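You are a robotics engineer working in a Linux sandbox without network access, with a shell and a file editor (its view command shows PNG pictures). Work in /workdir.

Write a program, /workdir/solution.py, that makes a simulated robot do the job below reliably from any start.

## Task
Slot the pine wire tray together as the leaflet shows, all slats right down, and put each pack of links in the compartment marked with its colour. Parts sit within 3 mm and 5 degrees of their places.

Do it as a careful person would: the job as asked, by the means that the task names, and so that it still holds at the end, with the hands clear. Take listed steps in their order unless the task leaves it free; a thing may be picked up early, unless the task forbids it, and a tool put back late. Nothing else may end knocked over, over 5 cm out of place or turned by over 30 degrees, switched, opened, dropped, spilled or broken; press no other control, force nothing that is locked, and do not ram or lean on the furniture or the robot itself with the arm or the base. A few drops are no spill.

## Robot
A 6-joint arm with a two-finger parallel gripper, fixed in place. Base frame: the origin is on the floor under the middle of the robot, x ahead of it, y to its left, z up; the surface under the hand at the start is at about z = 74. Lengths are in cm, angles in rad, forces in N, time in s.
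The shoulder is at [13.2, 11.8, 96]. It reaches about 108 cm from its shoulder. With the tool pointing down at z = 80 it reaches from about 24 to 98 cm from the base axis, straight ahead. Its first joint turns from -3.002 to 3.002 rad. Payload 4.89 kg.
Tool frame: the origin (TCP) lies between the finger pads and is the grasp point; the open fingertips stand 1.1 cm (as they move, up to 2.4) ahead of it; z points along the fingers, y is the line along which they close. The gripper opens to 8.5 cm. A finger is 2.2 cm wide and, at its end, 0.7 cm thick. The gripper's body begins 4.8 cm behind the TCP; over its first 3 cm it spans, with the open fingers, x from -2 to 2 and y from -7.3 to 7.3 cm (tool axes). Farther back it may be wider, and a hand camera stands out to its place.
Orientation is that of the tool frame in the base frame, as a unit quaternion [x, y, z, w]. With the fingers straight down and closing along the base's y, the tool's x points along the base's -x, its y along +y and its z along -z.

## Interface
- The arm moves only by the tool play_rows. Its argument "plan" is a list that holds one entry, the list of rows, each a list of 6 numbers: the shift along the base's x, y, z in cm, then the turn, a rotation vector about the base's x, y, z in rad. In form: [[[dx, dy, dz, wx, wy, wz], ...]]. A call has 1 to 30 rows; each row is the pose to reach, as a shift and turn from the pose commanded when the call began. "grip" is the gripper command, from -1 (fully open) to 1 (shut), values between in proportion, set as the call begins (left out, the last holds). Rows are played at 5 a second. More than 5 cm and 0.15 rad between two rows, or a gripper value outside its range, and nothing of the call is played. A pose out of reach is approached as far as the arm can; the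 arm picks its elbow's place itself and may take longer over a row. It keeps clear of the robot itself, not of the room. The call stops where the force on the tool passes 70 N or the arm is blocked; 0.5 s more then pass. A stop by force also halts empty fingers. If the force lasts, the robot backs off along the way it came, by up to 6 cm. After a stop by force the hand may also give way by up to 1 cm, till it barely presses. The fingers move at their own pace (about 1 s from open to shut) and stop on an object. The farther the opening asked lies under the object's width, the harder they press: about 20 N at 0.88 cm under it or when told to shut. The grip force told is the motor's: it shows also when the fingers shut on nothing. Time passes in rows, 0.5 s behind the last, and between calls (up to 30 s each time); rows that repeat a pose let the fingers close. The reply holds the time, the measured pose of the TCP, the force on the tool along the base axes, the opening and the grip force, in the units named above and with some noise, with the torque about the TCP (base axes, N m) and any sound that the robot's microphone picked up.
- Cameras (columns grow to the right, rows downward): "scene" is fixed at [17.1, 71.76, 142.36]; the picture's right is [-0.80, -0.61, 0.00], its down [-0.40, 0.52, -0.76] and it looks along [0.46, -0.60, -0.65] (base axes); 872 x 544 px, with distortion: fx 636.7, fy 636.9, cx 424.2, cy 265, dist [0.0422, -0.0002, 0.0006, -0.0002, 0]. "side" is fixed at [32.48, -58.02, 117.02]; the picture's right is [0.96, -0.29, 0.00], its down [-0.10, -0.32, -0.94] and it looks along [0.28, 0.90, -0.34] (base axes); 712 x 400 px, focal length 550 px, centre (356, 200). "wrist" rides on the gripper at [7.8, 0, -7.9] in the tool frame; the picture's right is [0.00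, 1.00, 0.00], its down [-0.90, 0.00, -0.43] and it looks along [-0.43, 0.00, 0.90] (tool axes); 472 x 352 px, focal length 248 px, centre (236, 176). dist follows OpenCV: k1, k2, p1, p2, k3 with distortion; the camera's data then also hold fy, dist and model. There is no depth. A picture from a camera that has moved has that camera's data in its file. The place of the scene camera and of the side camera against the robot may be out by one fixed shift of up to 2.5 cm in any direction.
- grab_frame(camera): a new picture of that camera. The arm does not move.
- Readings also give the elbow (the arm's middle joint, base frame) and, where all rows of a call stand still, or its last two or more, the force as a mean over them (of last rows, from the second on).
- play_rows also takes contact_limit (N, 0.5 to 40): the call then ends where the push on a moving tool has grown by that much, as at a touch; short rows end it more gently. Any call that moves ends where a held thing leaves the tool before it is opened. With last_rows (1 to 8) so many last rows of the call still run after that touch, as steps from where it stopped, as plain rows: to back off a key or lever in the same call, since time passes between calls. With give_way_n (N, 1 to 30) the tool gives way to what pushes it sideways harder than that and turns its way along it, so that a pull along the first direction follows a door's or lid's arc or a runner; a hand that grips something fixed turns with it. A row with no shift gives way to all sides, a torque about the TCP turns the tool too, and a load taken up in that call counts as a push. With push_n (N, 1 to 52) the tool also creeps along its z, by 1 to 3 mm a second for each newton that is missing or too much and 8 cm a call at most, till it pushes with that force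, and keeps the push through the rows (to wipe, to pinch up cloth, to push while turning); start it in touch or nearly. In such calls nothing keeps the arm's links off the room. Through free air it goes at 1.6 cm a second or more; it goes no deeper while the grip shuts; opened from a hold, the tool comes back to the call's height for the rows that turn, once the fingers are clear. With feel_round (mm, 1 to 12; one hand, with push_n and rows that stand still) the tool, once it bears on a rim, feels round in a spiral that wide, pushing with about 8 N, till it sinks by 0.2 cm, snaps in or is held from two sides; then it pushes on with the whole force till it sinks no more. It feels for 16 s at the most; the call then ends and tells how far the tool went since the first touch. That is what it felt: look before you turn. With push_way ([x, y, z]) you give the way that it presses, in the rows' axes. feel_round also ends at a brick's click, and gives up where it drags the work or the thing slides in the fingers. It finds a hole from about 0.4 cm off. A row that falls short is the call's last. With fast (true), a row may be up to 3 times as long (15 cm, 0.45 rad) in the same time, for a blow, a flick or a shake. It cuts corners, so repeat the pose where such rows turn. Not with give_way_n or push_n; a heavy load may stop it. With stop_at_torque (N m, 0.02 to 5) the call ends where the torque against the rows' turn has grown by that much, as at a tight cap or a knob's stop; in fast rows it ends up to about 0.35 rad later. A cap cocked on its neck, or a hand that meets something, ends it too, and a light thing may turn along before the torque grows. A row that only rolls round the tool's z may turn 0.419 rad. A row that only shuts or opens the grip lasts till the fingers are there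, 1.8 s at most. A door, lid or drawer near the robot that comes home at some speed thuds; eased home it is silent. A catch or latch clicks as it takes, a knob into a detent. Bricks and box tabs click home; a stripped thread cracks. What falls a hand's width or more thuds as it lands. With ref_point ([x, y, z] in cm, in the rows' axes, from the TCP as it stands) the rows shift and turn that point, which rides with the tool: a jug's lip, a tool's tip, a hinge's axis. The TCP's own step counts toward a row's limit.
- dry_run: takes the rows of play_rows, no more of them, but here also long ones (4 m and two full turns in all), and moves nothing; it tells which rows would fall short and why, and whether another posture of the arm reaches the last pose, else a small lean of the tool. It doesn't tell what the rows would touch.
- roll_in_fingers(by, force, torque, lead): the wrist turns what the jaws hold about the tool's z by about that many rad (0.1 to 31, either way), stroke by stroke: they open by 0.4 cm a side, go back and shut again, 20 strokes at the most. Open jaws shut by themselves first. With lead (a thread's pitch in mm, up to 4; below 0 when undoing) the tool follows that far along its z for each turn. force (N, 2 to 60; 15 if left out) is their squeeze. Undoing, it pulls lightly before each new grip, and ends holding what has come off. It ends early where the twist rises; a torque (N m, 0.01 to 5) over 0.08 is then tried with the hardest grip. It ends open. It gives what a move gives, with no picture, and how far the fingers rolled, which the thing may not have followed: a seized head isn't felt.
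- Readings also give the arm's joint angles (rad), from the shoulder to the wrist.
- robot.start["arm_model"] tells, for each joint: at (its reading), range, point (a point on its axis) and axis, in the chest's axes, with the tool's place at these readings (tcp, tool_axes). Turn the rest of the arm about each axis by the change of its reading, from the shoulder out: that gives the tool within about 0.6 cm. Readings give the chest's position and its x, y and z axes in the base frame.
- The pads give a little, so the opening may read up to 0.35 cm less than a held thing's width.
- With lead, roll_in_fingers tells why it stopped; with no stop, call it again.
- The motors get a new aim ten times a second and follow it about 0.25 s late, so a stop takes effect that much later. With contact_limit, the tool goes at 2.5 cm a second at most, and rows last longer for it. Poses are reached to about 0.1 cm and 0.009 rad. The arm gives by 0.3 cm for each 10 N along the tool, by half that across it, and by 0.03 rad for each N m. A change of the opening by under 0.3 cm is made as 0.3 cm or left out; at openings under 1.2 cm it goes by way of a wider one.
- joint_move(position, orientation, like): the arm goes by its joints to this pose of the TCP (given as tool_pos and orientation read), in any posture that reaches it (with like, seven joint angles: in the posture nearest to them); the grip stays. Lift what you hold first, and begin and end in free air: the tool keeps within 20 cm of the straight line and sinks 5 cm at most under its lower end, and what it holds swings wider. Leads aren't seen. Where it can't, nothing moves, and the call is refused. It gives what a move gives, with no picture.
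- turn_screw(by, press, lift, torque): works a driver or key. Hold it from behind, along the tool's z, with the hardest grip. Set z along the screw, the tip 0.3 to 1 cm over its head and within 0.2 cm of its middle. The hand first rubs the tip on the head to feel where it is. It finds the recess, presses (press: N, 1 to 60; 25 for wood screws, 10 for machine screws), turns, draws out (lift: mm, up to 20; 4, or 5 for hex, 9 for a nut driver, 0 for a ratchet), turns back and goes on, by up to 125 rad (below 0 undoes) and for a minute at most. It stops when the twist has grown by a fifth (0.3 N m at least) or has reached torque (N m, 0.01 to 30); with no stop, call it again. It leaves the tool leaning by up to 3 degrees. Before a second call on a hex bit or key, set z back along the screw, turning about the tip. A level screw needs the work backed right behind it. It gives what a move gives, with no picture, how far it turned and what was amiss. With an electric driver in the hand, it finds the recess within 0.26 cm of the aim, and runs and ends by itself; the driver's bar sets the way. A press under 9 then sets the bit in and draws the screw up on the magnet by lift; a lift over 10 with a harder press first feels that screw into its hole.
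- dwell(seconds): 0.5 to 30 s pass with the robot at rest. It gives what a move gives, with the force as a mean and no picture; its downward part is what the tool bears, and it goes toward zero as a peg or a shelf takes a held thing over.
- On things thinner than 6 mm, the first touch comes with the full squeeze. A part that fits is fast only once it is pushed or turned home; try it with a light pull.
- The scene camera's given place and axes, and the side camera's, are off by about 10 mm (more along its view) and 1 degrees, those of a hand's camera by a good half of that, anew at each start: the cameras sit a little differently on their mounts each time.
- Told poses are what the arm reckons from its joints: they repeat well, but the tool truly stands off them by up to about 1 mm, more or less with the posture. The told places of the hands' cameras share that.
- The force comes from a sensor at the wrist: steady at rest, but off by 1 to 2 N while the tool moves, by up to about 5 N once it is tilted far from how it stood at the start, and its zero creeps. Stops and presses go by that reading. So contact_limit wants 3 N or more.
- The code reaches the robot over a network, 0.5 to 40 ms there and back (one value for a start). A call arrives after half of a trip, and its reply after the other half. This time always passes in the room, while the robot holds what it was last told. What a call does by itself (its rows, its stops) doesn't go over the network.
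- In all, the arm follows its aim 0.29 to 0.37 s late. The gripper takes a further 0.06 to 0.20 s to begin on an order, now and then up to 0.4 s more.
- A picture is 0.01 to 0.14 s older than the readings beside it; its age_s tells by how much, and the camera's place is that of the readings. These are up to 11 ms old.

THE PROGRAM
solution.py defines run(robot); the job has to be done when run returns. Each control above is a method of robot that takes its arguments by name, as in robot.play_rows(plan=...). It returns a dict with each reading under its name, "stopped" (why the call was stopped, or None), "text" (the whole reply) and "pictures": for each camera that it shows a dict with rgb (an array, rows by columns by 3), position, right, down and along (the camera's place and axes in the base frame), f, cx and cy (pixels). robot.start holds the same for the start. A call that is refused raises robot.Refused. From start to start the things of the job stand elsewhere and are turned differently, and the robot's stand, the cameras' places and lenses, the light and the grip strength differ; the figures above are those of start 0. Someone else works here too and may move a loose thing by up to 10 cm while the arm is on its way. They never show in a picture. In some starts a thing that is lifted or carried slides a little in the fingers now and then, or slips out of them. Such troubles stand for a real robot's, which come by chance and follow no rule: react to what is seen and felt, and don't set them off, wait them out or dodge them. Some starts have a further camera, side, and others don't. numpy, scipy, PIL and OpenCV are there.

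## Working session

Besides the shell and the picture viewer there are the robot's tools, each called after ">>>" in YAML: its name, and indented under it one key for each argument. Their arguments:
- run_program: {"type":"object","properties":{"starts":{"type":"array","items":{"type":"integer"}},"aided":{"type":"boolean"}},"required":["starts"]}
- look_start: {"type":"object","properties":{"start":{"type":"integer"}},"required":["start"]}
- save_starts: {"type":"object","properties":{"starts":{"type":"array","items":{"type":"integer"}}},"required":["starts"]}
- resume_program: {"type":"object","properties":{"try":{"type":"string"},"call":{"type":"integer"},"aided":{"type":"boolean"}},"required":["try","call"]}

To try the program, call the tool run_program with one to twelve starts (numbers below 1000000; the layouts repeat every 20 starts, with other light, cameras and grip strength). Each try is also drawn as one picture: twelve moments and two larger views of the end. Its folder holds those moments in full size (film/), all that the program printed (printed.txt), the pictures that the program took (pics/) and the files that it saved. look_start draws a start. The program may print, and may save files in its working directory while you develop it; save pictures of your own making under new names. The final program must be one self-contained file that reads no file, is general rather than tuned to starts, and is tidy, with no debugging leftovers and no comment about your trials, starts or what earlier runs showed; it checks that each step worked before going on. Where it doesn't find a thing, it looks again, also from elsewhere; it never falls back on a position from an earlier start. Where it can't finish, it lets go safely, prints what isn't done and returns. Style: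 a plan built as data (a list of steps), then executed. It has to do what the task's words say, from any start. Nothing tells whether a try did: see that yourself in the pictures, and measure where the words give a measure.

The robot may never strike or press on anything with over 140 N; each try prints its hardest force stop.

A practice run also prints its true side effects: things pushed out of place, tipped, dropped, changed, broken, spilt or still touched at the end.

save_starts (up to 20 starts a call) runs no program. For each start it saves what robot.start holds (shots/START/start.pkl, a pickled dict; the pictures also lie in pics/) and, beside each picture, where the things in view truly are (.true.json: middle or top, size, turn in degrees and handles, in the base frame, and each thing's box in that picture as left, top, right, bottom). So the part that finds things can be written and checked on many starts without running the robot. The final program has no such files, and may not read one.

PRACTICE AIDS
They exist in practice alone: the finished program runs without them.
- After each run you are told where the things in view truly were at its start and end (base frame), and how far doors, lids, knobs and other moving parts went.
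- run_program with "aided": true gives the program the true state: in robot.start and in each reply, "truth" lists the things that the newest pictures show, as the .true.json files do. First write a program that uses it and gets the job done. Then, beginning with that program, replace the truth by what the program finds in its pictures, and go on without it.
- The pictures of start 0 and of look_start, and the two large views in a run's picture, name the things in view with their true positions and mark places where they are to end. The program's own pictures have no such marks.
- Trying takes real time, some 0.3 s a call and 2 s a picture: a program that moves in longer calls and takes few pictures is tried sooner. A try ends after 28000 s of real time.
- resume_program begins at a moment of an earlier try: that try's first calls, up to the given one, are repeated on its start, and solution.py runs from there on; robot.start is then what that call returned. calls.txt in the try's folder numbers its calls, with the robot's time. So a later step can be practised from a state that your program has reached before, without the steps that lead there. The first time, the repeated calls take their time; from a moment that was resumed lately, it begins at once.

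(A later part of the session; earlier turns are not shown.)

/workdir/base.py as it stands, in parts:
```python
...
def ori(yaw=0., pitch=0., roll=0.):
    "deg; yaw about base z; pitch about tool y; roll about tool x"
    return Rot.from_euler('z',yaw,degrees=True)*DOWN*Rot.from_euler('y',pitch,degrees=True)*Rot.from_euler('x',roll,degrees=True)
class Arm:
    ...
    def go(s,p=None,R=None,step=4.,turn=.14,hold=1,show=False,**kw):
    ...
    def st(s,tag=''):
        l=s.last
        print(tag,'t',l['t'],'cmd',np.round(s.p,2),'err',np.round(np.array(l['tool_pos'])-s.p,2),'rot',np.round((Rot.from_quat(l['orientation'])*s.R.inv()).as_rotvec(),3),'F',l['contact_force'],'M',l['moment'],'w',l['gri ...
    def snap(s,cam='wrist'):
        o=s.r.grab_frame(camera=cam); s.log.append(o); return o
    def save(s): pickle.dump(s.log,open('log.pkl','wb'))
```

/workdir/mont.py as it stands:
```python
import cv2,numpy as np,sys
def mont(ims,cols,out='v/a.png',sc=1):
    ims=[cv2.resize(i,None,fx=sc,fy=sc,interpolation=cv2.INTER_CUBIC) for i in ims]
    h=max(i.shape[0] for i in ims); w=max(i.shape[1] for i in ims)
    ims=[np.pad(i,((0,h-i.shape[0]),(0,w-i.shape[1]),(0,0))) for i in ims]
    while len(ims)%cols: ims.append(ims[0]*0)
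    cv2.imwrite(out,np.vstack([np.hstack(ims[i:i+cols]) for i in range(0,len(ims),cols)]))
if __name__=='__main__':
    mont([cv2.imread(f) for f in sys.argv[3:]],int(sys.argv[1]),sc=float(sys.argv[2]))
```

View /workdir/v/a.png

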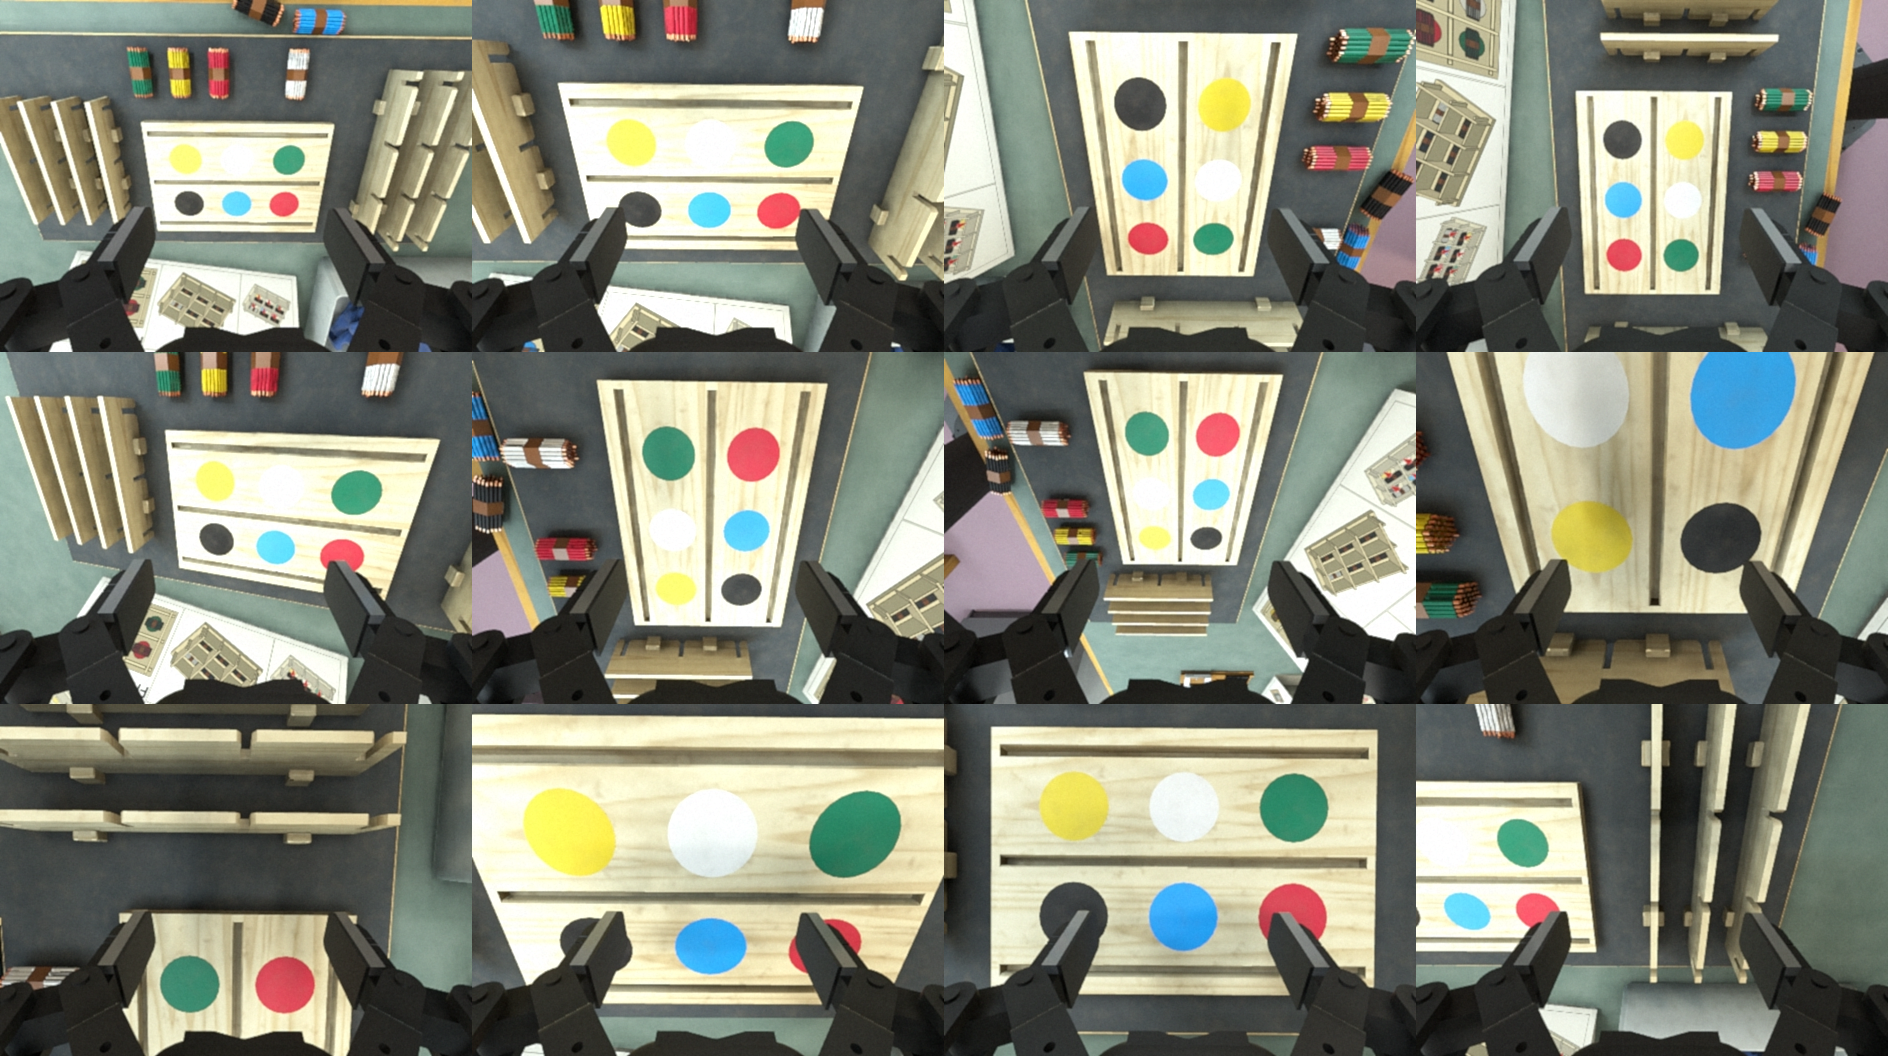

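View /workdir/v/b.png

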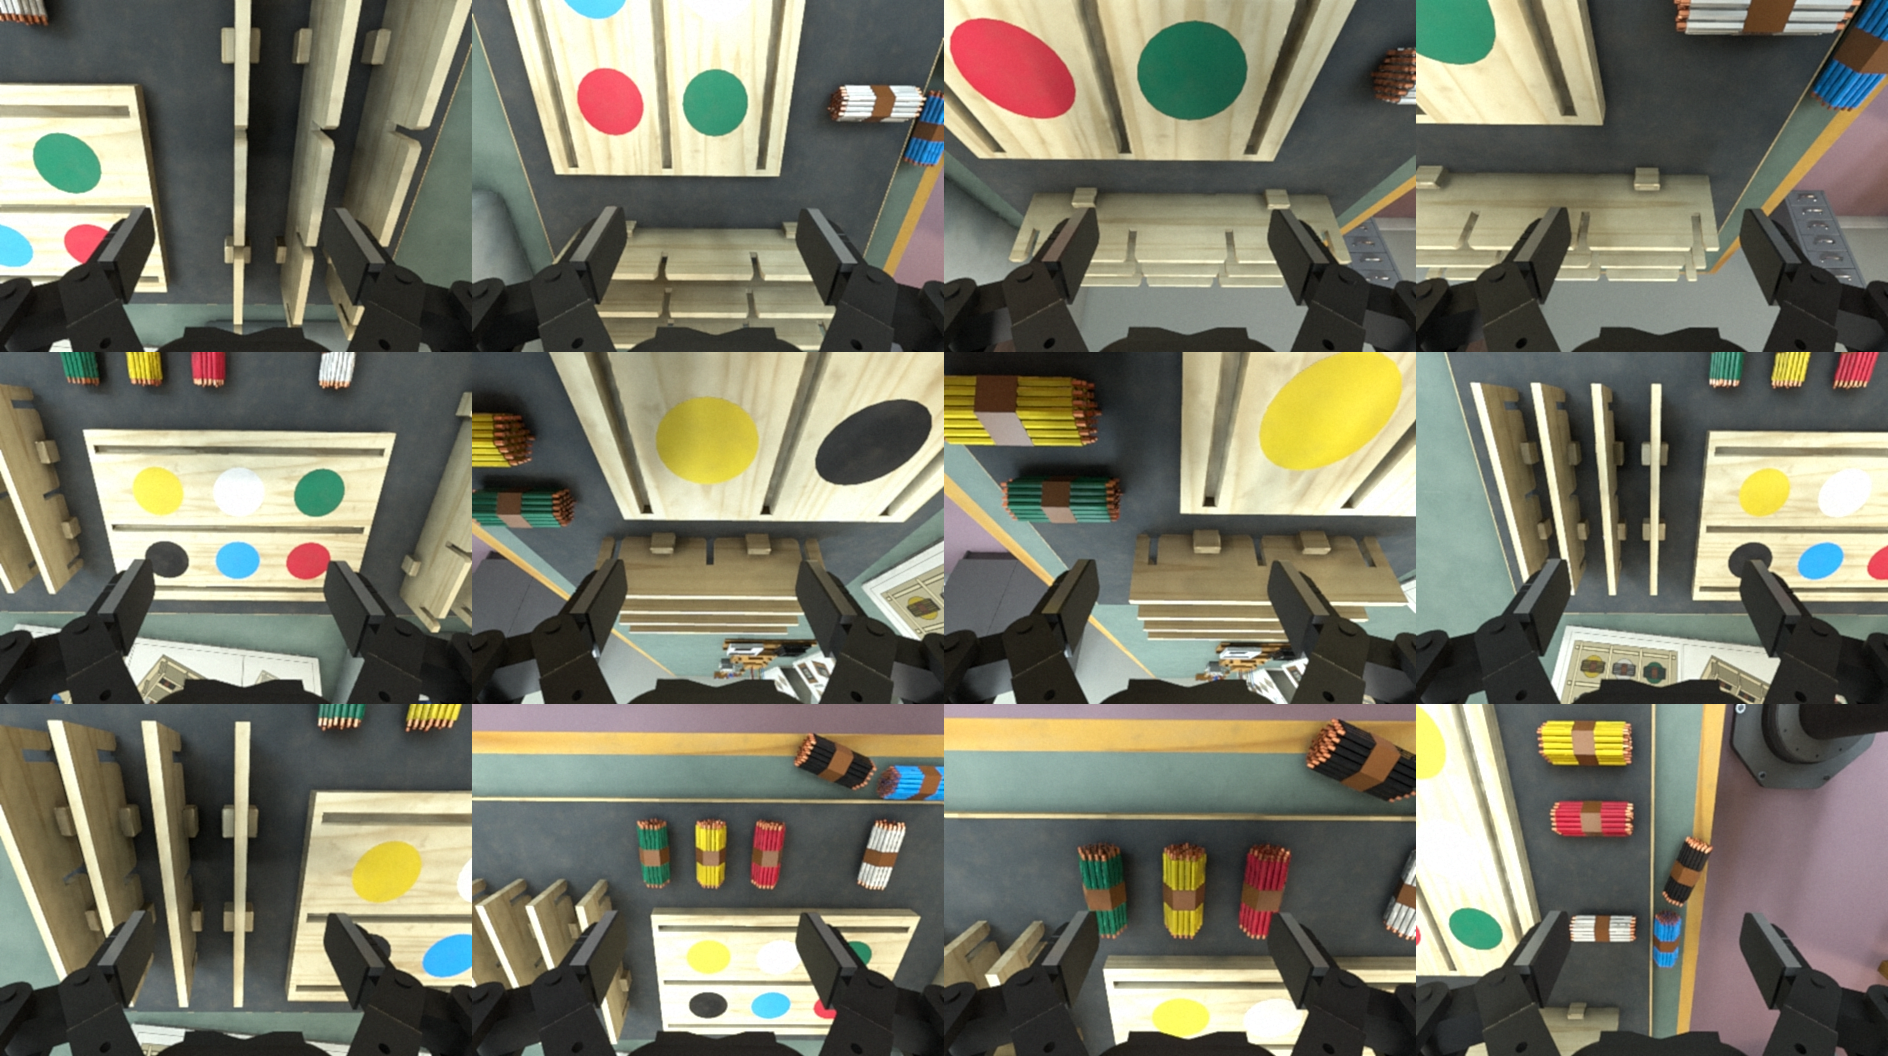

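```bash
cd /workdir; cat > cal0.py <<'E'
import pickle,numpy as np,cv2
from scipy.spatial.transform import Rotation as Rot
from scipy.optimize import least_squares
from scipy.ndimage import map_coordinates, gaussian_filter1d
from mont import mont
L=pickle.load(open('runs/003_start0/log.pkl','rb'))
P=[o['pictures']['wrist'] for o in L if 'wrist' in o['pictures']]
def cam(p,c):
    R=np.array([p['right'],p['down'],p['along']]).T; u,_,v=np.linalg.svd(R); R=u@v
    return p['position']+R@c[:3], R@Rot.from_rotvec(c[3:6]).as_matrix()
def proj(p,c,X):
    t,R=cam(p,c); q=(X-t)@R
    f=p['f']*(1+(c[6] if len(c)>6 else 0))
    u=q[...,:2]/q[...,2:]
    if len(c)>7: u=u*(1+c[7]*(u**2).sum(-1,keepdims=True))
    return u*f+[p['cx']-.5,p['cy']-.5]
mask=np.median([p['rgb'].max(2) for p in P[:24]],0); sd=np.max([p['rgb'].max(2) for p in P[:24]],0)
M=np.zeros((352,472),np.uint8)
cv2.fillPoly(M,[np.array([(0,270),(60,265),(95,215),(125,200),(160,200),(162,260),(135,320),(345,320),(320,260),(320,200),(355,200),(390,225),(415,265),(472,270),(472,352),(0,352)])],1)
def model(g):
    x,y,z,yaw,dx,dy,r=g
    pts=[];nr=[];cl=[]
    for i in (-1,1):
        for j in (-1,0,1):
            if (i,j)==(-1,0): continue
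            for a in np.linspace(0,2*np.pi,36,endpoint=False):
                n=np.array([np.cos(a),np.sin(a),0]); pts.append([i*dx,j*dy,0]+r*n); nr.append(-n); cl.append(0)
    for s in (-1,1):
        for t in np.linspace(-.95,.95,30):
            pts.append([s*9.2,t*13.3,0]); nr.append([s,0,0]); cl.append(1)
            pts.append([t*9.2,s*13.3,0]); nr.append([0,s,0]); cl.append(1)
    R=Rot.from_euler('z',yaw)
    return R.apply(pts)+[x,y,z],R.apply(nr),np.array(cl)
def meas(p,c,X,N,w):
    u=proj(p,c,X); T=np.cross([0,0,1],N); t=proj(p,c,X+.01*T)-u; n=np.c_[t[:,1],-t[:,0]]; n/=np.linalg.norm(n,axis=1)[:,None]
    n*=np.sign((n*(proj(p,c,X+.01*N)-u)).sum(1))[:,None]
    s=np.arange(-w,w+.01,.25); q=u[:,None]+s[None,:,None]*n[:,None]
    im=p['rgb'].min(2).astype(float)
    v=map_coordinates(im,[q[...,1],q[...,0]],order=3,mode='nearest'); g=-gaussian_filter1d(v,2.5,axis=1,order=1,mode='nearest')*4
    k=g[:,1:-1].argmax(1)+1; i=np.arange(len(k)); a,b,d=g[i,k-1],g[i,k],g[i,k+1]
    o=s[k]+.25*np.clip(.5*(a-d)/(a-2*b+d-1e-9),-1,1)
    ok=(b>12)&(map_coordinates(M,[q[...,1],q[...,0]],order=0,cval=1).max(1)==0)
    return u+o[:,None]*n,n,ok
if __name__=='__main__':
  for extra in (1,0):
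    V=P[:24]
    x=np.r_[np.zeros(8),68,21,76.4,0,3.8,7.6,2.4,0,0]
    for w in (10,6,3,2,2):
        X,N,cl=model(x[8:15]); ms=[]
        for p in V:
            m=meas(p,x[:8],X,N,w); t,R=cam(p,x[:8]); ms.append((m[0],m[1],m[2]&((X-t)@R[:,2]>3)))
        def res(x,split=False):
            X,N,cl=model(x[8:15])
            r=[(((proj(p,x[:8],X)-m[0])*m[1]).sum(1)+x[15+cl])[m[2]] for p,m in zip(V,ms)]
            return r if split else np.concatenate(r+[x[6:8]*(1 if extra else 1e6)])
        x=least_squares(res,x,loss='cauchy',f_scale=w/6,x_scale='jac').x
    print(x.round(4)); print([round(float(np.median(abs(r))*1.48),2) for r in res(x,True)])
  np.save('cal0.npy',x)
E
python3 cal0.py
```

```text
[-2.11400e-01  8.43400e-01 -8.72100e-01 -1.20000e-03  4.30000e-03
 -8.70000e-03  7.00000e-04  5.00000e-04  6.80244e+01  2.10437e+01
  7.64720e+01  6.00000e-04  3.80110e+00  7.60050e+00  2.39010e+00
  4.62600e-01  4.12600e-01]
[0.24, 0.14, 0.17, 0.15, 0.16, 0.16, 0.19, 0.3, 0.19, 0.21, 0.22, 0.19, 0.33, 0.22, 0.4, 0.71, 0.16, 0.22, 0.27, 0.19, 0.18, 0.15, 0.18, 0.17]
[-2.09900e-01  8.45100e-01 -8.56400e-01 -1.20000e-03  4.30000e-03
 -8.70000e-03  0.00000e+00  0.00000e+00  6.80245e+01  2.10440e+01
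  7.64732e+01  6.00000e-04  3.80100e+00  7.60120e+00  2.38880e+00
  4.49000e-01  4.22900e-01]
[0.23, 0.15, 0.16, 0.15, 0.16, 0.16, 0.2, 0.29, 0.18, 0.19, 0.23, 0.22, 0.31, 0.23, 0.42, 0.68, 0.17, 0.23, 0.27, 0.19, 0.2, 0.14, 0.19, 0.18]
```

```bash
cd /workdir; cat > rect.py <<'E'
from cal0 import *
x=np.load('cal0.npy'); c=x[:6]; O=x[8:11]-[68,21,76.4]
def rect(p,o,u,v,ur,vr,s=40,grid=True):
    a=np.arange(ur[0],ur[1],1/s); b=np.arange(vr[1],vr[0],-1/s)
    X=np.array(o)+O+a[None,:,None]*np.array(u)+b[:,None,None]*np.array(v)
    q=proj(p,c,X).astype(np.float32)
    im=cv2.remap(p['rgb'][...,::-1].copy(),q[...,0],q[...,1],cv2.INTER_CUBIC)
    if grid:
      for i in range(int(np.ceil(ur[0])),int(ur[1])+1):
        for j in range(int(np.ceil(vr[0])),int(vr[1])+1):
            cv2.circle(im,(round((i-ur[0])*s),round((vr[1]-j)*s)),2 if i%5==0 else 1,(255,0,255),-1)
    return im
if __name__=='__main__':
    mont([rect(P[14],[64.5,40.7,75],[1,0,0],[0,0,1],(-14,14),(-1,7),64),rect(P[15],[64.5,40.7,75],[1,0,0],[0,0,1],(-14,14),(-1,7),64),rect(P[18],[64.5,3.3,75],[1,0,0],[0,0,1],(-14,14),(-1,7),64)],1)
    lin=lambda a:(a/255.)**2.2
    np.set_printoptions(linewidth=200,precision=2,suppress=True)
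    for k in (7,5,2):
        im=lin(rect(P[k],[68,21,76.4],[1,0,0],[0,1,0],(-1,1.01),(-4,0),20,False)[...,1]); print(im.mean(0))
    for k,r in ((7,(-13.6,-12)),(10,(-13.6,-12)),(10,(12,13.6)),(14,(12,13.6)),(17,(-13.6,-12))):
        im=lin(rect(P[k],[68,21,76.4],[0,1,0],[1,0,0],r,(-.15,.15),20,False)[...,1]); print(r,im.mean(0))
    for k in (10,):
        im=lin(rect(P[k],[68-7.6,21,76.4],[1,0,0],[0,1,0],(-1,1.01),(-4,0),20,False)[...,1]); print(im.mean(0))
    mont([cv2.resize(P[18]['rgb'][90:200,220:340,::-1],None,fx=7,fy=7,interpolation=cv2.INTER_CUBIC),cv2.resize(P[10]['rgb'][10:120,30:150,::-1],None,fx=7,fy=7,interpolation=cv2.INTER_CUBIC)],2,'v/b.png')
E
python3 rect.py
```

```text
[0.47 0.47 0.47 0.47 0.47 0.47 0.47 0.46 0.45 0.45 0.45 0.4  0.31 0.24 0.16 0.12 0.11 0.1  0.11 0.11 0.11 0.11 0.12 0.13 0.13 0.15 0.22 0.28 0.37 0.53 0.6  0.6  0.59 0.59 0.59 0.59 0.59 0.6  0.6
 0.6  0.6 ]
[1.   0.99 0.99 0.99 0.99 1.   1.   1.   0.99 0.99 0.92 0.77 0.58 0.44 0.34 0.28 0.26 0.25 0.25 0.25 0.26 0.26 0.27 0.28 0.32 0.4  0.53 0.7  0.86 0.96 1.   1.   1.   0.99 0.99 0.99 0.99 0.99 0.99
 0.99 0.99]
[1.   1.   1.   1.   0.99 0.99 0.99 1.   0.99 0.98 0.93 0.74 0.52 0.34 0.26 0.23 0.24 0.25 0.24 0.24 0.24 0.25 0.26 0.28 0.31 0.39 0.49 0.66 0.8  0.93 0.98 1.   1.   1.   0.99 0.99 0.99 0.99 0.99
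 0.99 0.99]
(-13.6, -12) [0.03 0.02 0.03 0.04 0.11 0.25 0.48 0.67 0.76 0.75 0.73 0.71 0.71 0.72 0.73 0.7  0.59 0.37 0.16 0.05 0.01 0.01 0.01 0.01 0.01 0.01 0.01 0.01 0.   0.01 0.02 0.04]
(-13.6, -12) [0.05 0.05 0.05 0.04 0.08 0.24 0.53 0.78 0.92 0.91 0.89 0.88 0.87 0.87 0.88 0.91 0.81 0.56 0.27 0.07 0.01 0.01 0.01 0.01 0.01 0.01 0.01 0.01 0.02 0.03 0.04 0.05]
(12, 13.6) [0.19 0.18 0.17 0.12 0.09 0.08 0.09 0.1  0.1  0.1  0.1  0.1  0.12 0.22 0.49 0.81 0.91 0.94 0.92 0.89 0.9  0.91 0.92 0.93 0.93 0.68 0.33 0.13 0.07 0.06 0.07 0.07]
(12, 13.6) [0.05 0.05 0.05 0.05 0.05 0.04 0.04 0.04 0.03 0.03 0.03 0.03 0.04 0.05 0.1  0.19 0.33 0.45 0.51 0.52 0.52 0.52 0.53 0.53 0.53 0.46 0.36 0.24 0.15 0.09 0.06 0.06]
(-13.6, -12) [0.06 0.05 0.06 0.09 0.17 0.31 0.48 0.7  0.83 0.95 0.97 0.98 0.98 0.97 1.   0.98 0.95 0.83 0.58 0.34 0.13 0.04 0.01 0.01 0.01 0.02 0.02 0.03 0.04 0.05 0.06 0.06]
[0.9  0.89 0.88 0.86 0.83 0.8  0.78 0.76 0.76 0.76 0.74 0.6  0.4  0.27 0.2  0.17 0.14 0.13 0.11 0.1  0.09 0.09 0.12 0.16 0.16 0.15 0.14 0.2  0.38 0.67 0.88 0.89 0.86 0.84 0.84 0.84 0.84 0.84 0.83
 0.83 0.83]
```

View /workdir/v/a.png

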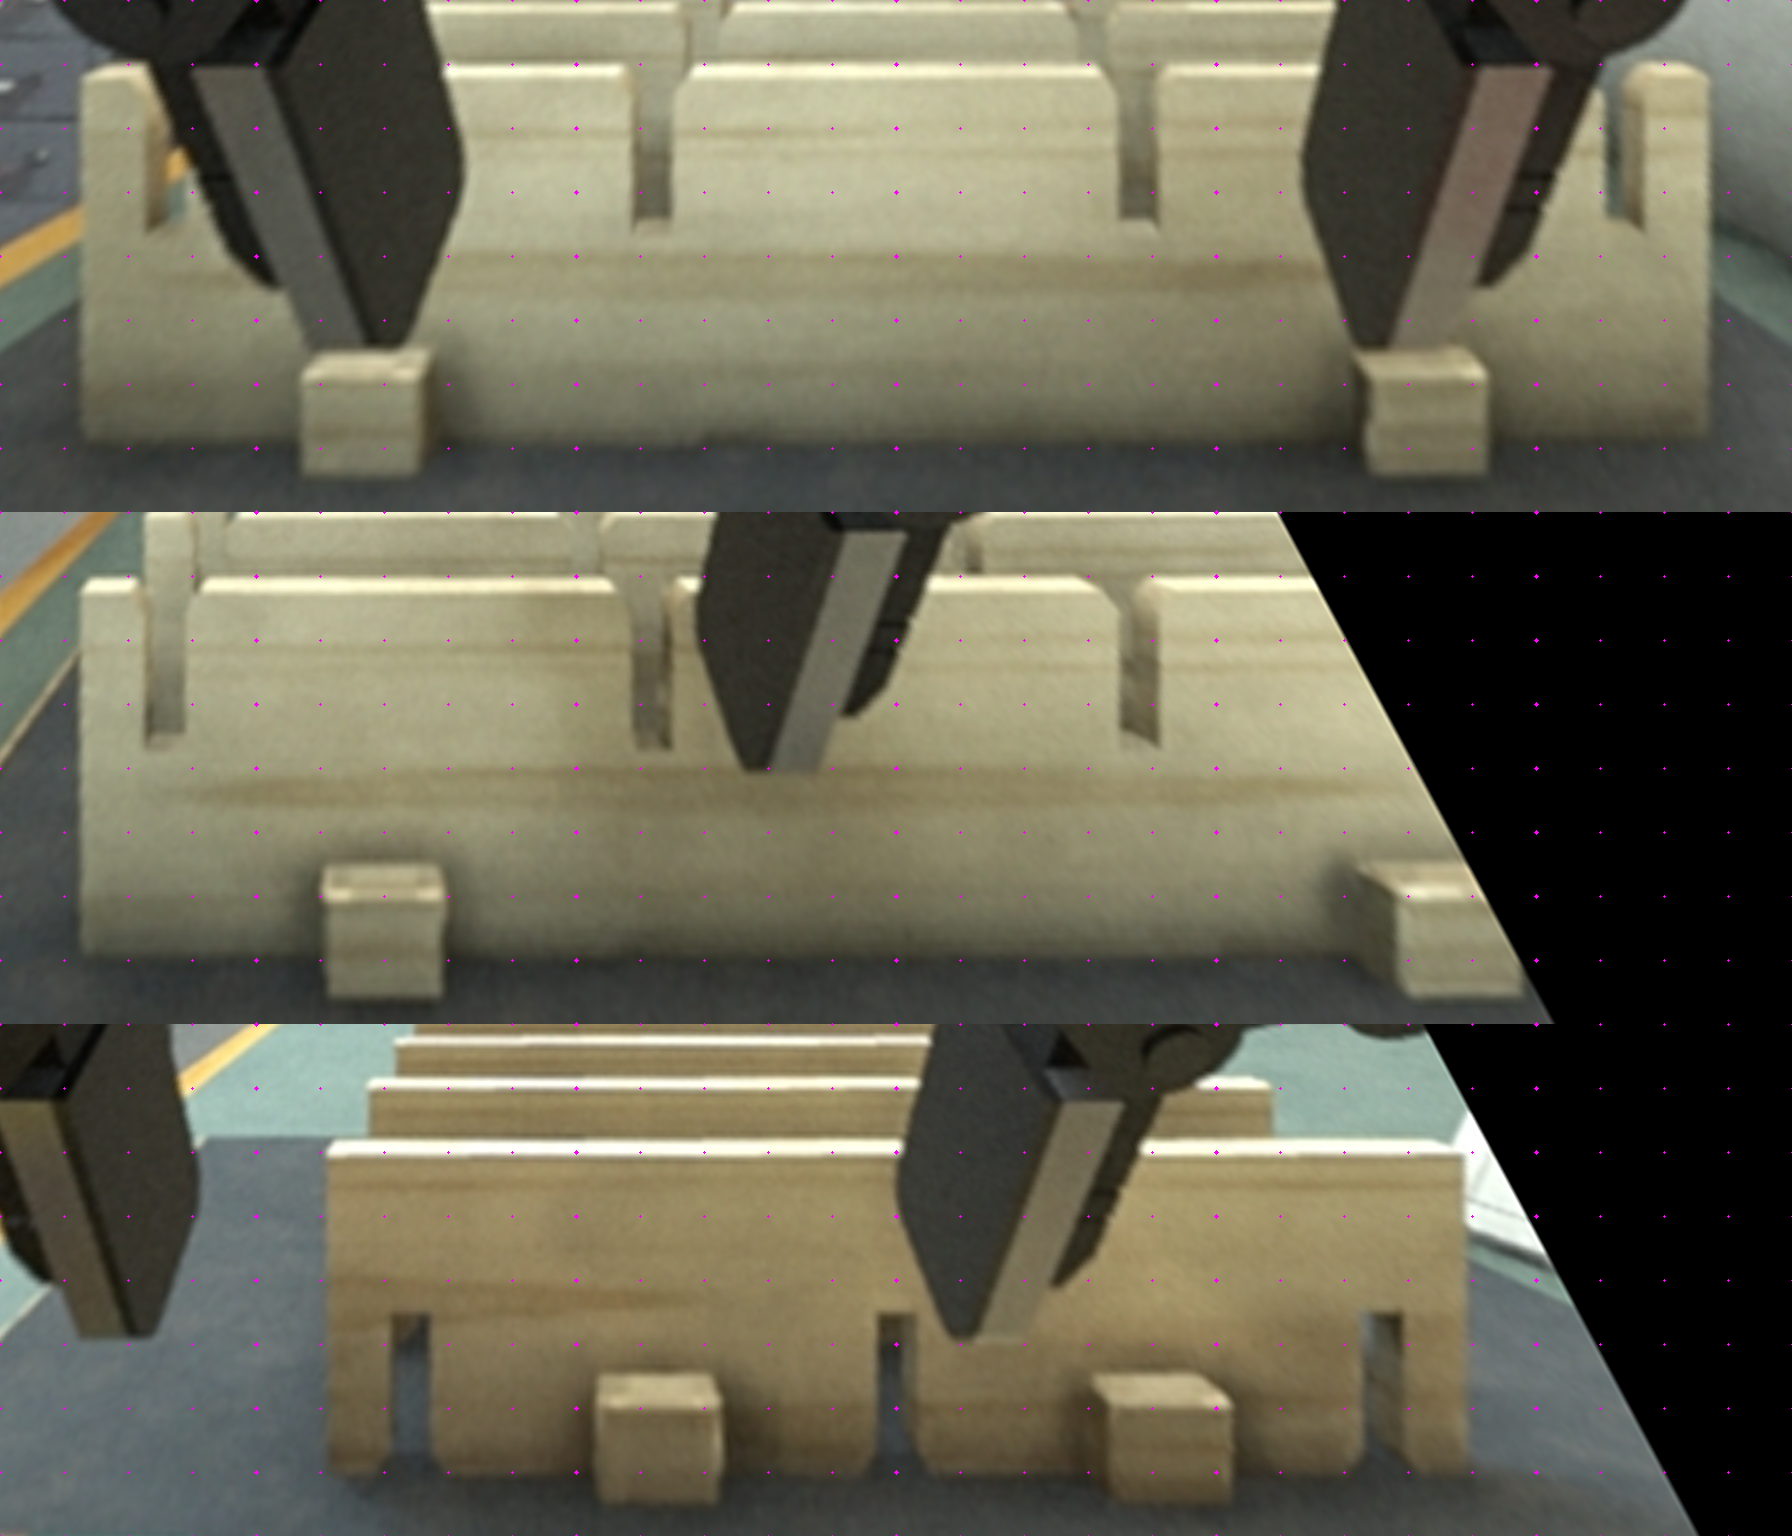

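View /workdir/v/b.png

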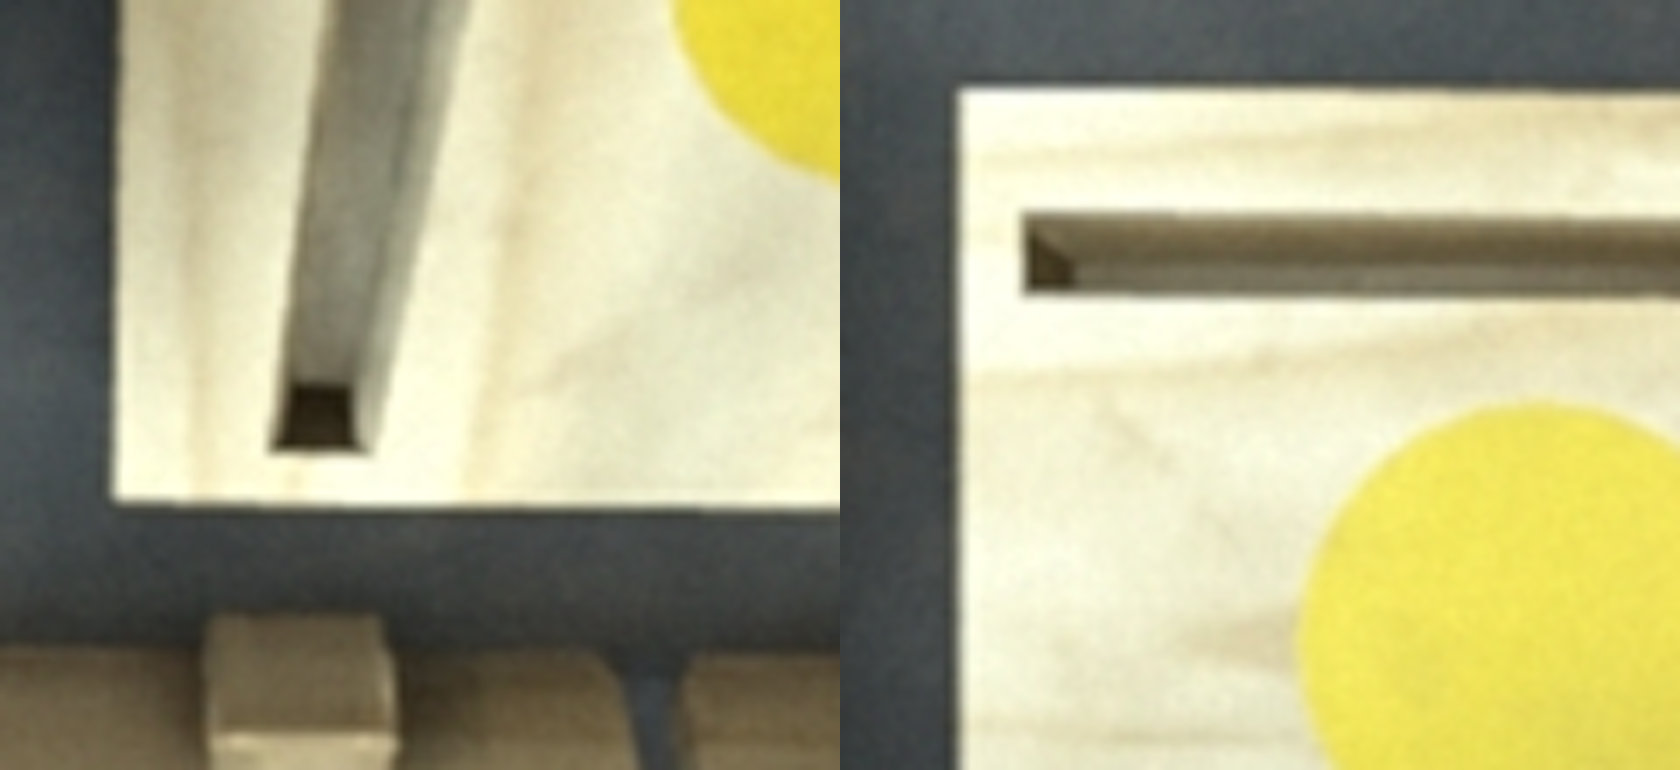

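```bash
cd /workdir; cat base.py > solution.py; cat >> solution.py <<'E'
def G(w): return 1-2*w/8.5
def tr(a,*names):
    o=a.snap()
    for t in o['truth']:
        if any(n in t['name'] for n in names): print('    ',t['name'],t['centre'],t['yaw'],t['tilt'],t['foot_top_z'])
def run(robot):
    a=Arm(robot)
    F=np.array([68,21,76.4])
    a.go([39,-36,110],ori(-107,20))
    for w in (8.5,3.2,2.0):
        a.go(grip=G(w),hold=6); a.st(); o=a.snap('side'); o['tool']=a.last
    a.go([55,0,100],ori(0))
    a.go([64.5,41,90],ori(0),hold=2)
    a.go([64.5,41,80.5],step=2,hold=3,contact_limit=6); a.st('down'); a.snap()
    a.go(grip=1,hold=6); a.st('grip'); tr(a,'long')
    a.go([64.5,41,81],hold=3); a.st('lift')
    a.go([64.5,41,90],step=1.5,hold=3); a.st('lift'); tr(a,'long')
    a.go([68,21,90],ori(90),hold=3,step=2,turn=.1); a.st('over'); tr(a,'long','floor')
    # bottom is 5.5 under TCP
    a.go([68,21,82.4],hold=3,step=1.5); a.st('hover'); tr(a,'long','floor')
    for z in np.arange(82.0,80.7,-.1):
        a.go([68,21,z],hold=3); a.st('ins')
    tr(a,'long','floor')
    a.go([68,21,81.4],hold=3); a.st('up')
    for y in [.05,.1,.15,.2,.3,.1,0,-.05,-.1,-.15,-.2,-.3,0]:
        a.go([68,21+y,81.4],hold=3); a.st('y')
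        if abs(y)==.3: tr(a,'long','floor')
    for x in [.05,.1,.15,.2,0,-.05,-.1,-.15,-.2,0]:
        a.go([68+x,21,81.4],hold=3); a.st('x')
    a.go([68,21,81.],hold=3); a.st('dn')
    a.go(grip=G(2),hold=6); a.st('rel')
    a.go([68,21,90],hold=2); tr(a,'long','floor')
    a.save()
E
```

```text
(no output)
```

>>> run_program:
  starts: [0]
  aided: true

```text
start 0: the program ran to its end; ended at 98 s after 64 calls; force stops 0; side effects: none; picture: runs/004_start0/film.png
truly, at the start (base frame, cm): long notched slat middle [64.5, 41.0, 77.9], turned 0.0 degrees; long notched slat middle [64.5, 45.5, 77.9], turned 0.0 degrees; long notched slat middle [64.5, 50.0, 77.9], turned 0.0 degrees; short notched slat middle [64.5, 3.0, 77.5], turned -90.0 degrees; short notched slat middle [64.5, -1.0, 77.5], turned -90.0 degrees; short notched slat middle [64.5, -5.0, 77.5], turned -90.0 degrees; short notched slat middle [64.5, -9.0, 77.5], turned -90.0 degrees; red link pack middle [52.5, 18.5, 76.1], turned 0.0 degrees; blue link pack middle [46.6, 30.6, 75.1], turned 89.0 degrees; black link pack middle [45.1, 23.2, 75.1], turned 71.0 degrees; green link pack middle [52.5, 8.5, 76.1], turned 0.0 degrees; white link pack middle [52.5, 28.5, 76.1], turned 0.0 degrees; yellow link pack middle [52.5, 13.5, 76.1], turned 0.0 degrees; white face plate middle [74.0, -49.5, 75.7], turned -90.0 degrees
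truly, at the end (base frame, cm): long notched slat middle [68.0, 20.9, 78.5], turned 90.0 degrees; long notched slat middle [64.5, 45.5, 77.9], turned 0.0 degrees; long notched slat middle [64.5, 50.0, 77.9], turned 0.0 degrees; short notched slat middle [64.5, 3.0, 77.5], turned -90.0 degrees; short notched slat middle [64.5, -1.0, 77.5], turned -90.0 degrees; short notched slat middle [64.5, -5.0, 77.5], turned -90.0 degrees; short notched slat middle [64.5, -9.0, 77.5], turned -90.0 degrees; red link pack middle [52.5, 18.5, 76.1], turned 0.0 degrees; blue link pack middle [46.6, 30.6, 75.1], turned 89.0 degrees; black link pack middle [45.1, 23.2, 75.1], turned 71.0 degrees; green link pack middle [52.5, 8.5, 76.1], turned 0.0 degrees; white link pack middle [52.5, 28.5, 76.1], turned 0.0 degrees; yellow link pack middle [52.5, 13.5, 76.1], turned 0.0 degrees; grooved pine floor middle [67.9, 20.9, 75.7], turned -90.0 degrees; tray kit board middle [64.5, 21.0, 75.3], turned -90.0 degrees; wire tray leaflet middle [96.1, 10.8, 87.3], turned -99.0 degrees
 81.4] err [-0.02  0.07  0.03] rot [ 0.003 -0.003 -0.001] F [0.4, 3.0, 0.4] M [-0.05, 0.02, 0.0] w 0.59 19.1
y t 76.0 cmd [68.  20.7 81.4] err [ 0.01 -0.03  0.06] rot [ 0.004 -0.001 -0.001] F [-0.2, 3.1, 0.7] M [-0.05, 0.01, -0.01] w 0.59 18.9
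     long notched slat [68.0, 20.7, 78.9] 90.0 0 [76.0, 81.8]
     long notched slat [64.5, 45.5, 77.9] 0.0 0 [75.0, 80.8]
     long notched slat [64.5, 50.0, 77.9] 0.0 0 [75.0, 80.8]
     grooved pine floor [68.0, 20.7, 75.7] -90.0 0 [75.0, 76.4]
y t 77.5 cmd [68.  21.  81.4] err [ 0.04 -0.09  0.02] rot [-0.    -0.003 -0.001] F [-0.6, -2.3, 0.5] M [-0.09, -0.01, 0.01] w 0.59 18.9
x t 79.0 cmd [68.05 21.   81.4 ] err [-0.01 -0.08  0.02] rot [-0.    -0.003 -0.001] F [-0.6, -2.1, 0.2] M [-0.12, -0.04, 0.02] w 0.59 18.9
x t 80.5 cmd [68.1 21.  81.4] err [-0.01 -0.05  0.02] rot [ 0.     0.003 -0.003] F [-1.4, -2.2, 0.6] M [-0.01, 0.05, 0.01] w 0.59 18.6
x t 82.0 cmd [68.15 21.   81.4 ] err [-0.04 -0.05  0.01] rot [ 0.     0.003 -0.003] F [-1.8, -1.8, 0.4] M [-0.04, 0.04, 0.02] w 0.59 18.9
x t 83.5 cmd [68.2 21.  81.4] err [-0.09 -0.05  0.01] rot [ 0.     0.003 -0.003] F [-2.0, -1.4, 0.2] M [-0.05, 0.06, 0.01] w 0.59 18.8
x t 85.0 cmd [68.  21.  81.4] err [ 0.02 -0.02  0.03] rot [-0.    -0.003  0.   ] F [2.1, -0.5, 0.0] M [-0.06, -0.11, 0.01] w 0.59 18.9
x t 86.5 cmd [67.95 21.   81.4 ] err [ 0.06 -0.02  0.03] rot [-0.    -0.003  0.   ] F [2.1, -0.6, -0.1] M [-0.05, -0.11, 0.02] w 0.59 19.3
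x t 88.0 cmd [67.9 21.  81.4] err [ 0.11 -0.02  0.03] rot [-0.    -0.003  0.   ] F [1.7, -0.6, -0.1] M [-0.02, -0.13, 0.0] w 0.59 18.8
x t 89.5 cmd [67.85 21.   81.4 ] err [ 0.03 -0.02  0.04] rot [-0.    -0.006 -0.001] F [2.7, -0.5, 0.1] M [-0.04, -0.13, 0.03] w 0.59 19.7
x t 91.0 cmd [67.8 21.  81.4] err [ 0.08 -0.02  0.04] rot [-0.    -0.003 -0.001] F [2.7, -0.7, 0.2] M [0.0, -0.09, 0.02] w 0.59 19.4
x t 92.5 cmd [68.  21.  81.4] err [-0.03 -0.02 -0.01] rot [ 0.     0.    -0.003] F [-0.2, 0.3, -0.4] M [-0.08, -0.01, 0.02] w 0.59 19.3
dn t 94.0 cmd [68. 21. 81.] err [-0.01 -0.03  0.04] rot [ 0.003 -0.    -0.003] F [0.4, -0.1, 1.5] M [0.12, 0.04, 0.02] w 0.59 19.1
rel t 96.5 cmd [68. 21. 81.] err [-0.02 -0.06 -0.04] rot [ 0.003 -0.    -0.003] F [0.0, 0.1, 0.2] M [-0.06, 0.01, 0.02] w 2.0 0.0
     long notched slat [68.0, 20.9, 78.5] 90.0 0 [75.6, 81.4]
     long notched slat [64.5, 45.5, 77.9] 0.0 0 [75.0, 80.8]
     long notched slat [64.5, 50.0, 77.9] 0.0 0 [75.0, 80.8]
     grooved pine floor [67.9, 20.9, 75.7] -90.0 0 [75.0, 76.4]
```

```bash
cd /workdir; R=$(ls -d runs/* | tail -1); grep -v "45.5, 77.9\|50.0, 77.9" $R/printed.txt | head -38; python3 -c "
import pickle;from mont import *
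L=pickle.load(open('$R/log.pkl','rb'))
ims=[list(o['pictures'].values())[0]['rgb'][...,::-1] for o in L]
ims=[i[:352,120:592] if i.shape[1]>500 else i for i in ims]
mont(ims[:12],4,'v/a.png')"
```

```text
 t 5.8 cmd [ 39. -36. 110.] err [ 0.06 -0.01 -0.02] rot [ 0.001 -0.001  0.006] F [0.2, 0.7, 0.5] M [-0.12, 0.03, -0.03] w 8.51 0.0
 t 8.6 cmd [ 39. -36. 110.] err [ 0.06 -0.02 -0.01] rot [ 0.    -0.001 -0.002] F [0.0, 0.7, 0.5] M [-0.11, 0.01, -0.04] w 3.17 0.1
 t 11.1 cmd [ 39. -36. 110.] err [ 0.06 -0.02 -0.01] rot [ 0.    -0.001 -0.002] F [0.2, 0.7, 0.3] M [-0.11, 0.02, -0.03] w 1.96 0.0
down t 23.2 cmd [64.5 41.  80.5] err [ 0.01 -0.02 -0.02] rot [ 0.    -0.002  0.002] F [0.1, 0.2, 0.5] M [-0.05, 0.0, 0.01] w 1.96 0.1
grip t 25.8 cmd [64.5 41.  80.5] err [ 0.   -0.01 -0.02] rot [ 0.002 -0.002  0.002] F [0.2, 0.7, 0.3] M [-0.05, 0.04, -0.03] w 0.59 19.3
     long notched slat [64.5, 41.0, 77.9] 0.0 0 [75.0, 80.8]
lift t 27.3 cmd [64.5 41.  81. ] err [ 0.03 -0.02 -0.03] rot [ 0.002 -0.002  0.002] F [0.3, 0.4, -0.7] M [-0.05, 0.05, -0.02] w 0.59 19.6
lift t 29.8 cmd [64.5 41.  90. ] err [-0.01 -0.01  0.01] rot [ 0.    -0.002  0.002] F [0.0, 0.1, -0.9] M [-0.01, 0.0, -0.02] w 0.59 19.3
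     long notched slat [64.5, 41.0, 87.4] 0.0 0 [84.5, 90.3]
over t 34.3 cmd [68. 21. 90.] err [ 0.01 -0.01 -0.04] rot [-0.004  0.004 -0.001] F [-0.3, 0.7, -0.4] M [-0.12, -0.03, 0.0] w 0.59 19.0
     long notched slat [68.0, 21.0, 87.4] 90.0 1 [84.4, 90.3]
     grooved pine floor [68.0, 21.0, 75.7] -90.0 0 [75.0, 76.4]
hover t 36.8 cmd [68.  21.  82.4] err [-0.01 -0.06  0.02] rot [ 0.001 -0.001 -0.001] F [0.1, 0.1, 0.0] M [-0.03, 0.03, 0.01] w 0.59 18.6
     long notched slat [68.0, 20.9, 79.8] 90.0 0 [76.9, 82.7]
     grooved pine floor [68.0, 21.0, 75.7] -90.0 0 [75.0, 76.4]
ins t 38.4 cmd [68. 21. 82.] err [-0.02 -0.04 -0.01] rot [ 0.001 -0.001 -0.001] F [-0.1, 0.4, -0.2] M [-0.08, -0.03, 0.01] w 0.59 19.3
ins t 39.9 cmd [68.  21.  81.9] err [-0.01 -0.05 -0.01] rot [ 0.001 -0.001 -0.001] F [-0.1, 0.3, -0.2] M [-0.06, -0.02, 0.0] w 0.59 19.0
ins t 41.4 cmd [68.  21.  81.8] err [-0.02 -0.05 -0.04] rot [ 0.001 -0.001 -0.001] F [0.0, 0.3, -0.2] M [-0.08, -0.01, 0.0] w 0.59 18.2
ins t 42.9 cmd [68.  21.  81.7] err [-0.01 -0.03  0.01] rot [ 0.001 -0.001 -0.001] F [0.4, 0.7, 0.4] M [-0.1, 0.05, 0.0] w 0.59 19.1
ins t 44.4 cmd [68.  21.  81.6] err [-0.01  0.    0.06] rot [-0.004 -0.004 -0.003] F [-0.2, 1.4, 1.5] M [-0.2, -0.03, 0.01] w 0.59 19.2
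ins t 45.9 cmd [68.  21.  81.5] err [-0.02  0.    0.07] rot [-0.004 -0.001 -0.003] F [0.1, 1.5, 1.5] M [-0.22, 0.0, 0.01] w 0.59 19.3
ins t 47.4 cmd [68.  21.  81.4] err [-0.01  0.05 -0.01] rot [-0.001 -0.004 -0.003] F [0.3, 2.3, 1.5] M [-0.21, 0.03, 0.01] w 0.59 19.1
ins t 48.9 cmd [68.  21.  81.3] err [0.02 0.04 0.06] rot [ 0.001 -0.001 -0.003] F [-0.7, 3.6, 2.5] M [-0.18, 0.07, -0.01] w 0.59 18.9
ins t 50.4 cmd [68.  21.  81.2] err [0.01 0.05 0.14] rot [ 0.001 -0.001 -0.003] F [-0.8, 1.1, 4.9] M [-0.14, 0.06, 0.0] w 0.59 18.9
ins t 51.9 cmd [68.  21.  81.1] err [-0.01  0.05  0.24] rot [ 0.001 -0.004 -0.001] F [0.8, 2.9, 6.9] M [-0.13, 0.01, 0.0] w 0.59 19.0
ins t 53.4 cmd [68. 21. 81.] err [-0.02  0.03  0.35] rot [ 0.001 -0.004 -0.001] F [1.5, 1.0, 2.8] M [0.11, -0.11, 0.02] w 0.59 19.3
ins t 54.9 cmd [68.  21.  80.9] err [-0.01 -0.05  0.16] rot [ 0.007 -0.004 -0.001] F [0.5, -0.3, 3.5] M [0.15, 0.02, 0.03] w 0.59 18.7
ins t 56.4 cmd [68.  21.  80.8] err [ 0.   -0.05  0.26] rot [ 0.007 -0.001 -0.001] F [-0.2, 0.2, 5.5] M [0.14, 0.05, 0.03] w 0.59 19.2
     long notched slat [68.0, 20.9, 78.5] 90.0 0 [75.6, 81.4]
     grooved pine floor [68.0, 21.0, 75.7] -90.0 0 [75.0, 76.4]
up t 57.9 cmd [68.  21.  81.4] err [-0.01 -0.03 -0.03] rot [ 0.001 -0.001 -0.001] F [0.0, 0.1, -0.5] M [0.01, -0.02, -0.01] w 0.59 19.4
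y t 59.4 cmd [68.   21.05 81.4 ] err [ 0.   -0.08 -0.03] rot [ 0.001 -0.001 -0.001] F [-0.1, 0.2, -0.1] M [0.0, -0.03, 0.0] w 0.59 19.2
y t 60.9 cmd [68.  21.1 81.4] err [ 0.   -0.04 -0.02] rot [ 0.001 -0.001 -0.001] F [-0.1, -1.5, 0.2] M [-0.05, -0.03, 0.02] w 0.59 19.6
y t 62.4 cmd [68.   21.15 81.4 ] err [ 0.   -0.09 -0.02] rot [ 0.001 -0.001 -0.001] F [-0.3, -1.5, 0.1] M [-0.06, -0.06, 0.01] w 0.59 19.2
y t 63.9 cmd [68.  21.2 81.4] err [ 0.02 -0.04 -0.02] rot [ 0.001 -0.001 -0.001] F [0.0, -0.7, -0.1] M [-0.04, 0.02, 0.01] w 0.59 18.8
y t 65.4 cmd [68.  21.3 81.4] err [ 0.02 -0.07 -0.01] rot [-0.    -0.003 -0.001] F [-0.1, -2.7, 0.7] M [-0.05, 0.01, 0.0] w 0.59 19.1
     long notched slat [68.0, 21.2, 78.9] 90.0 0 [75.9, 81.8]
     grooved pine floor [68.0, 21.1, 75.7] -90.0 0 [75.0, 76.4]
```

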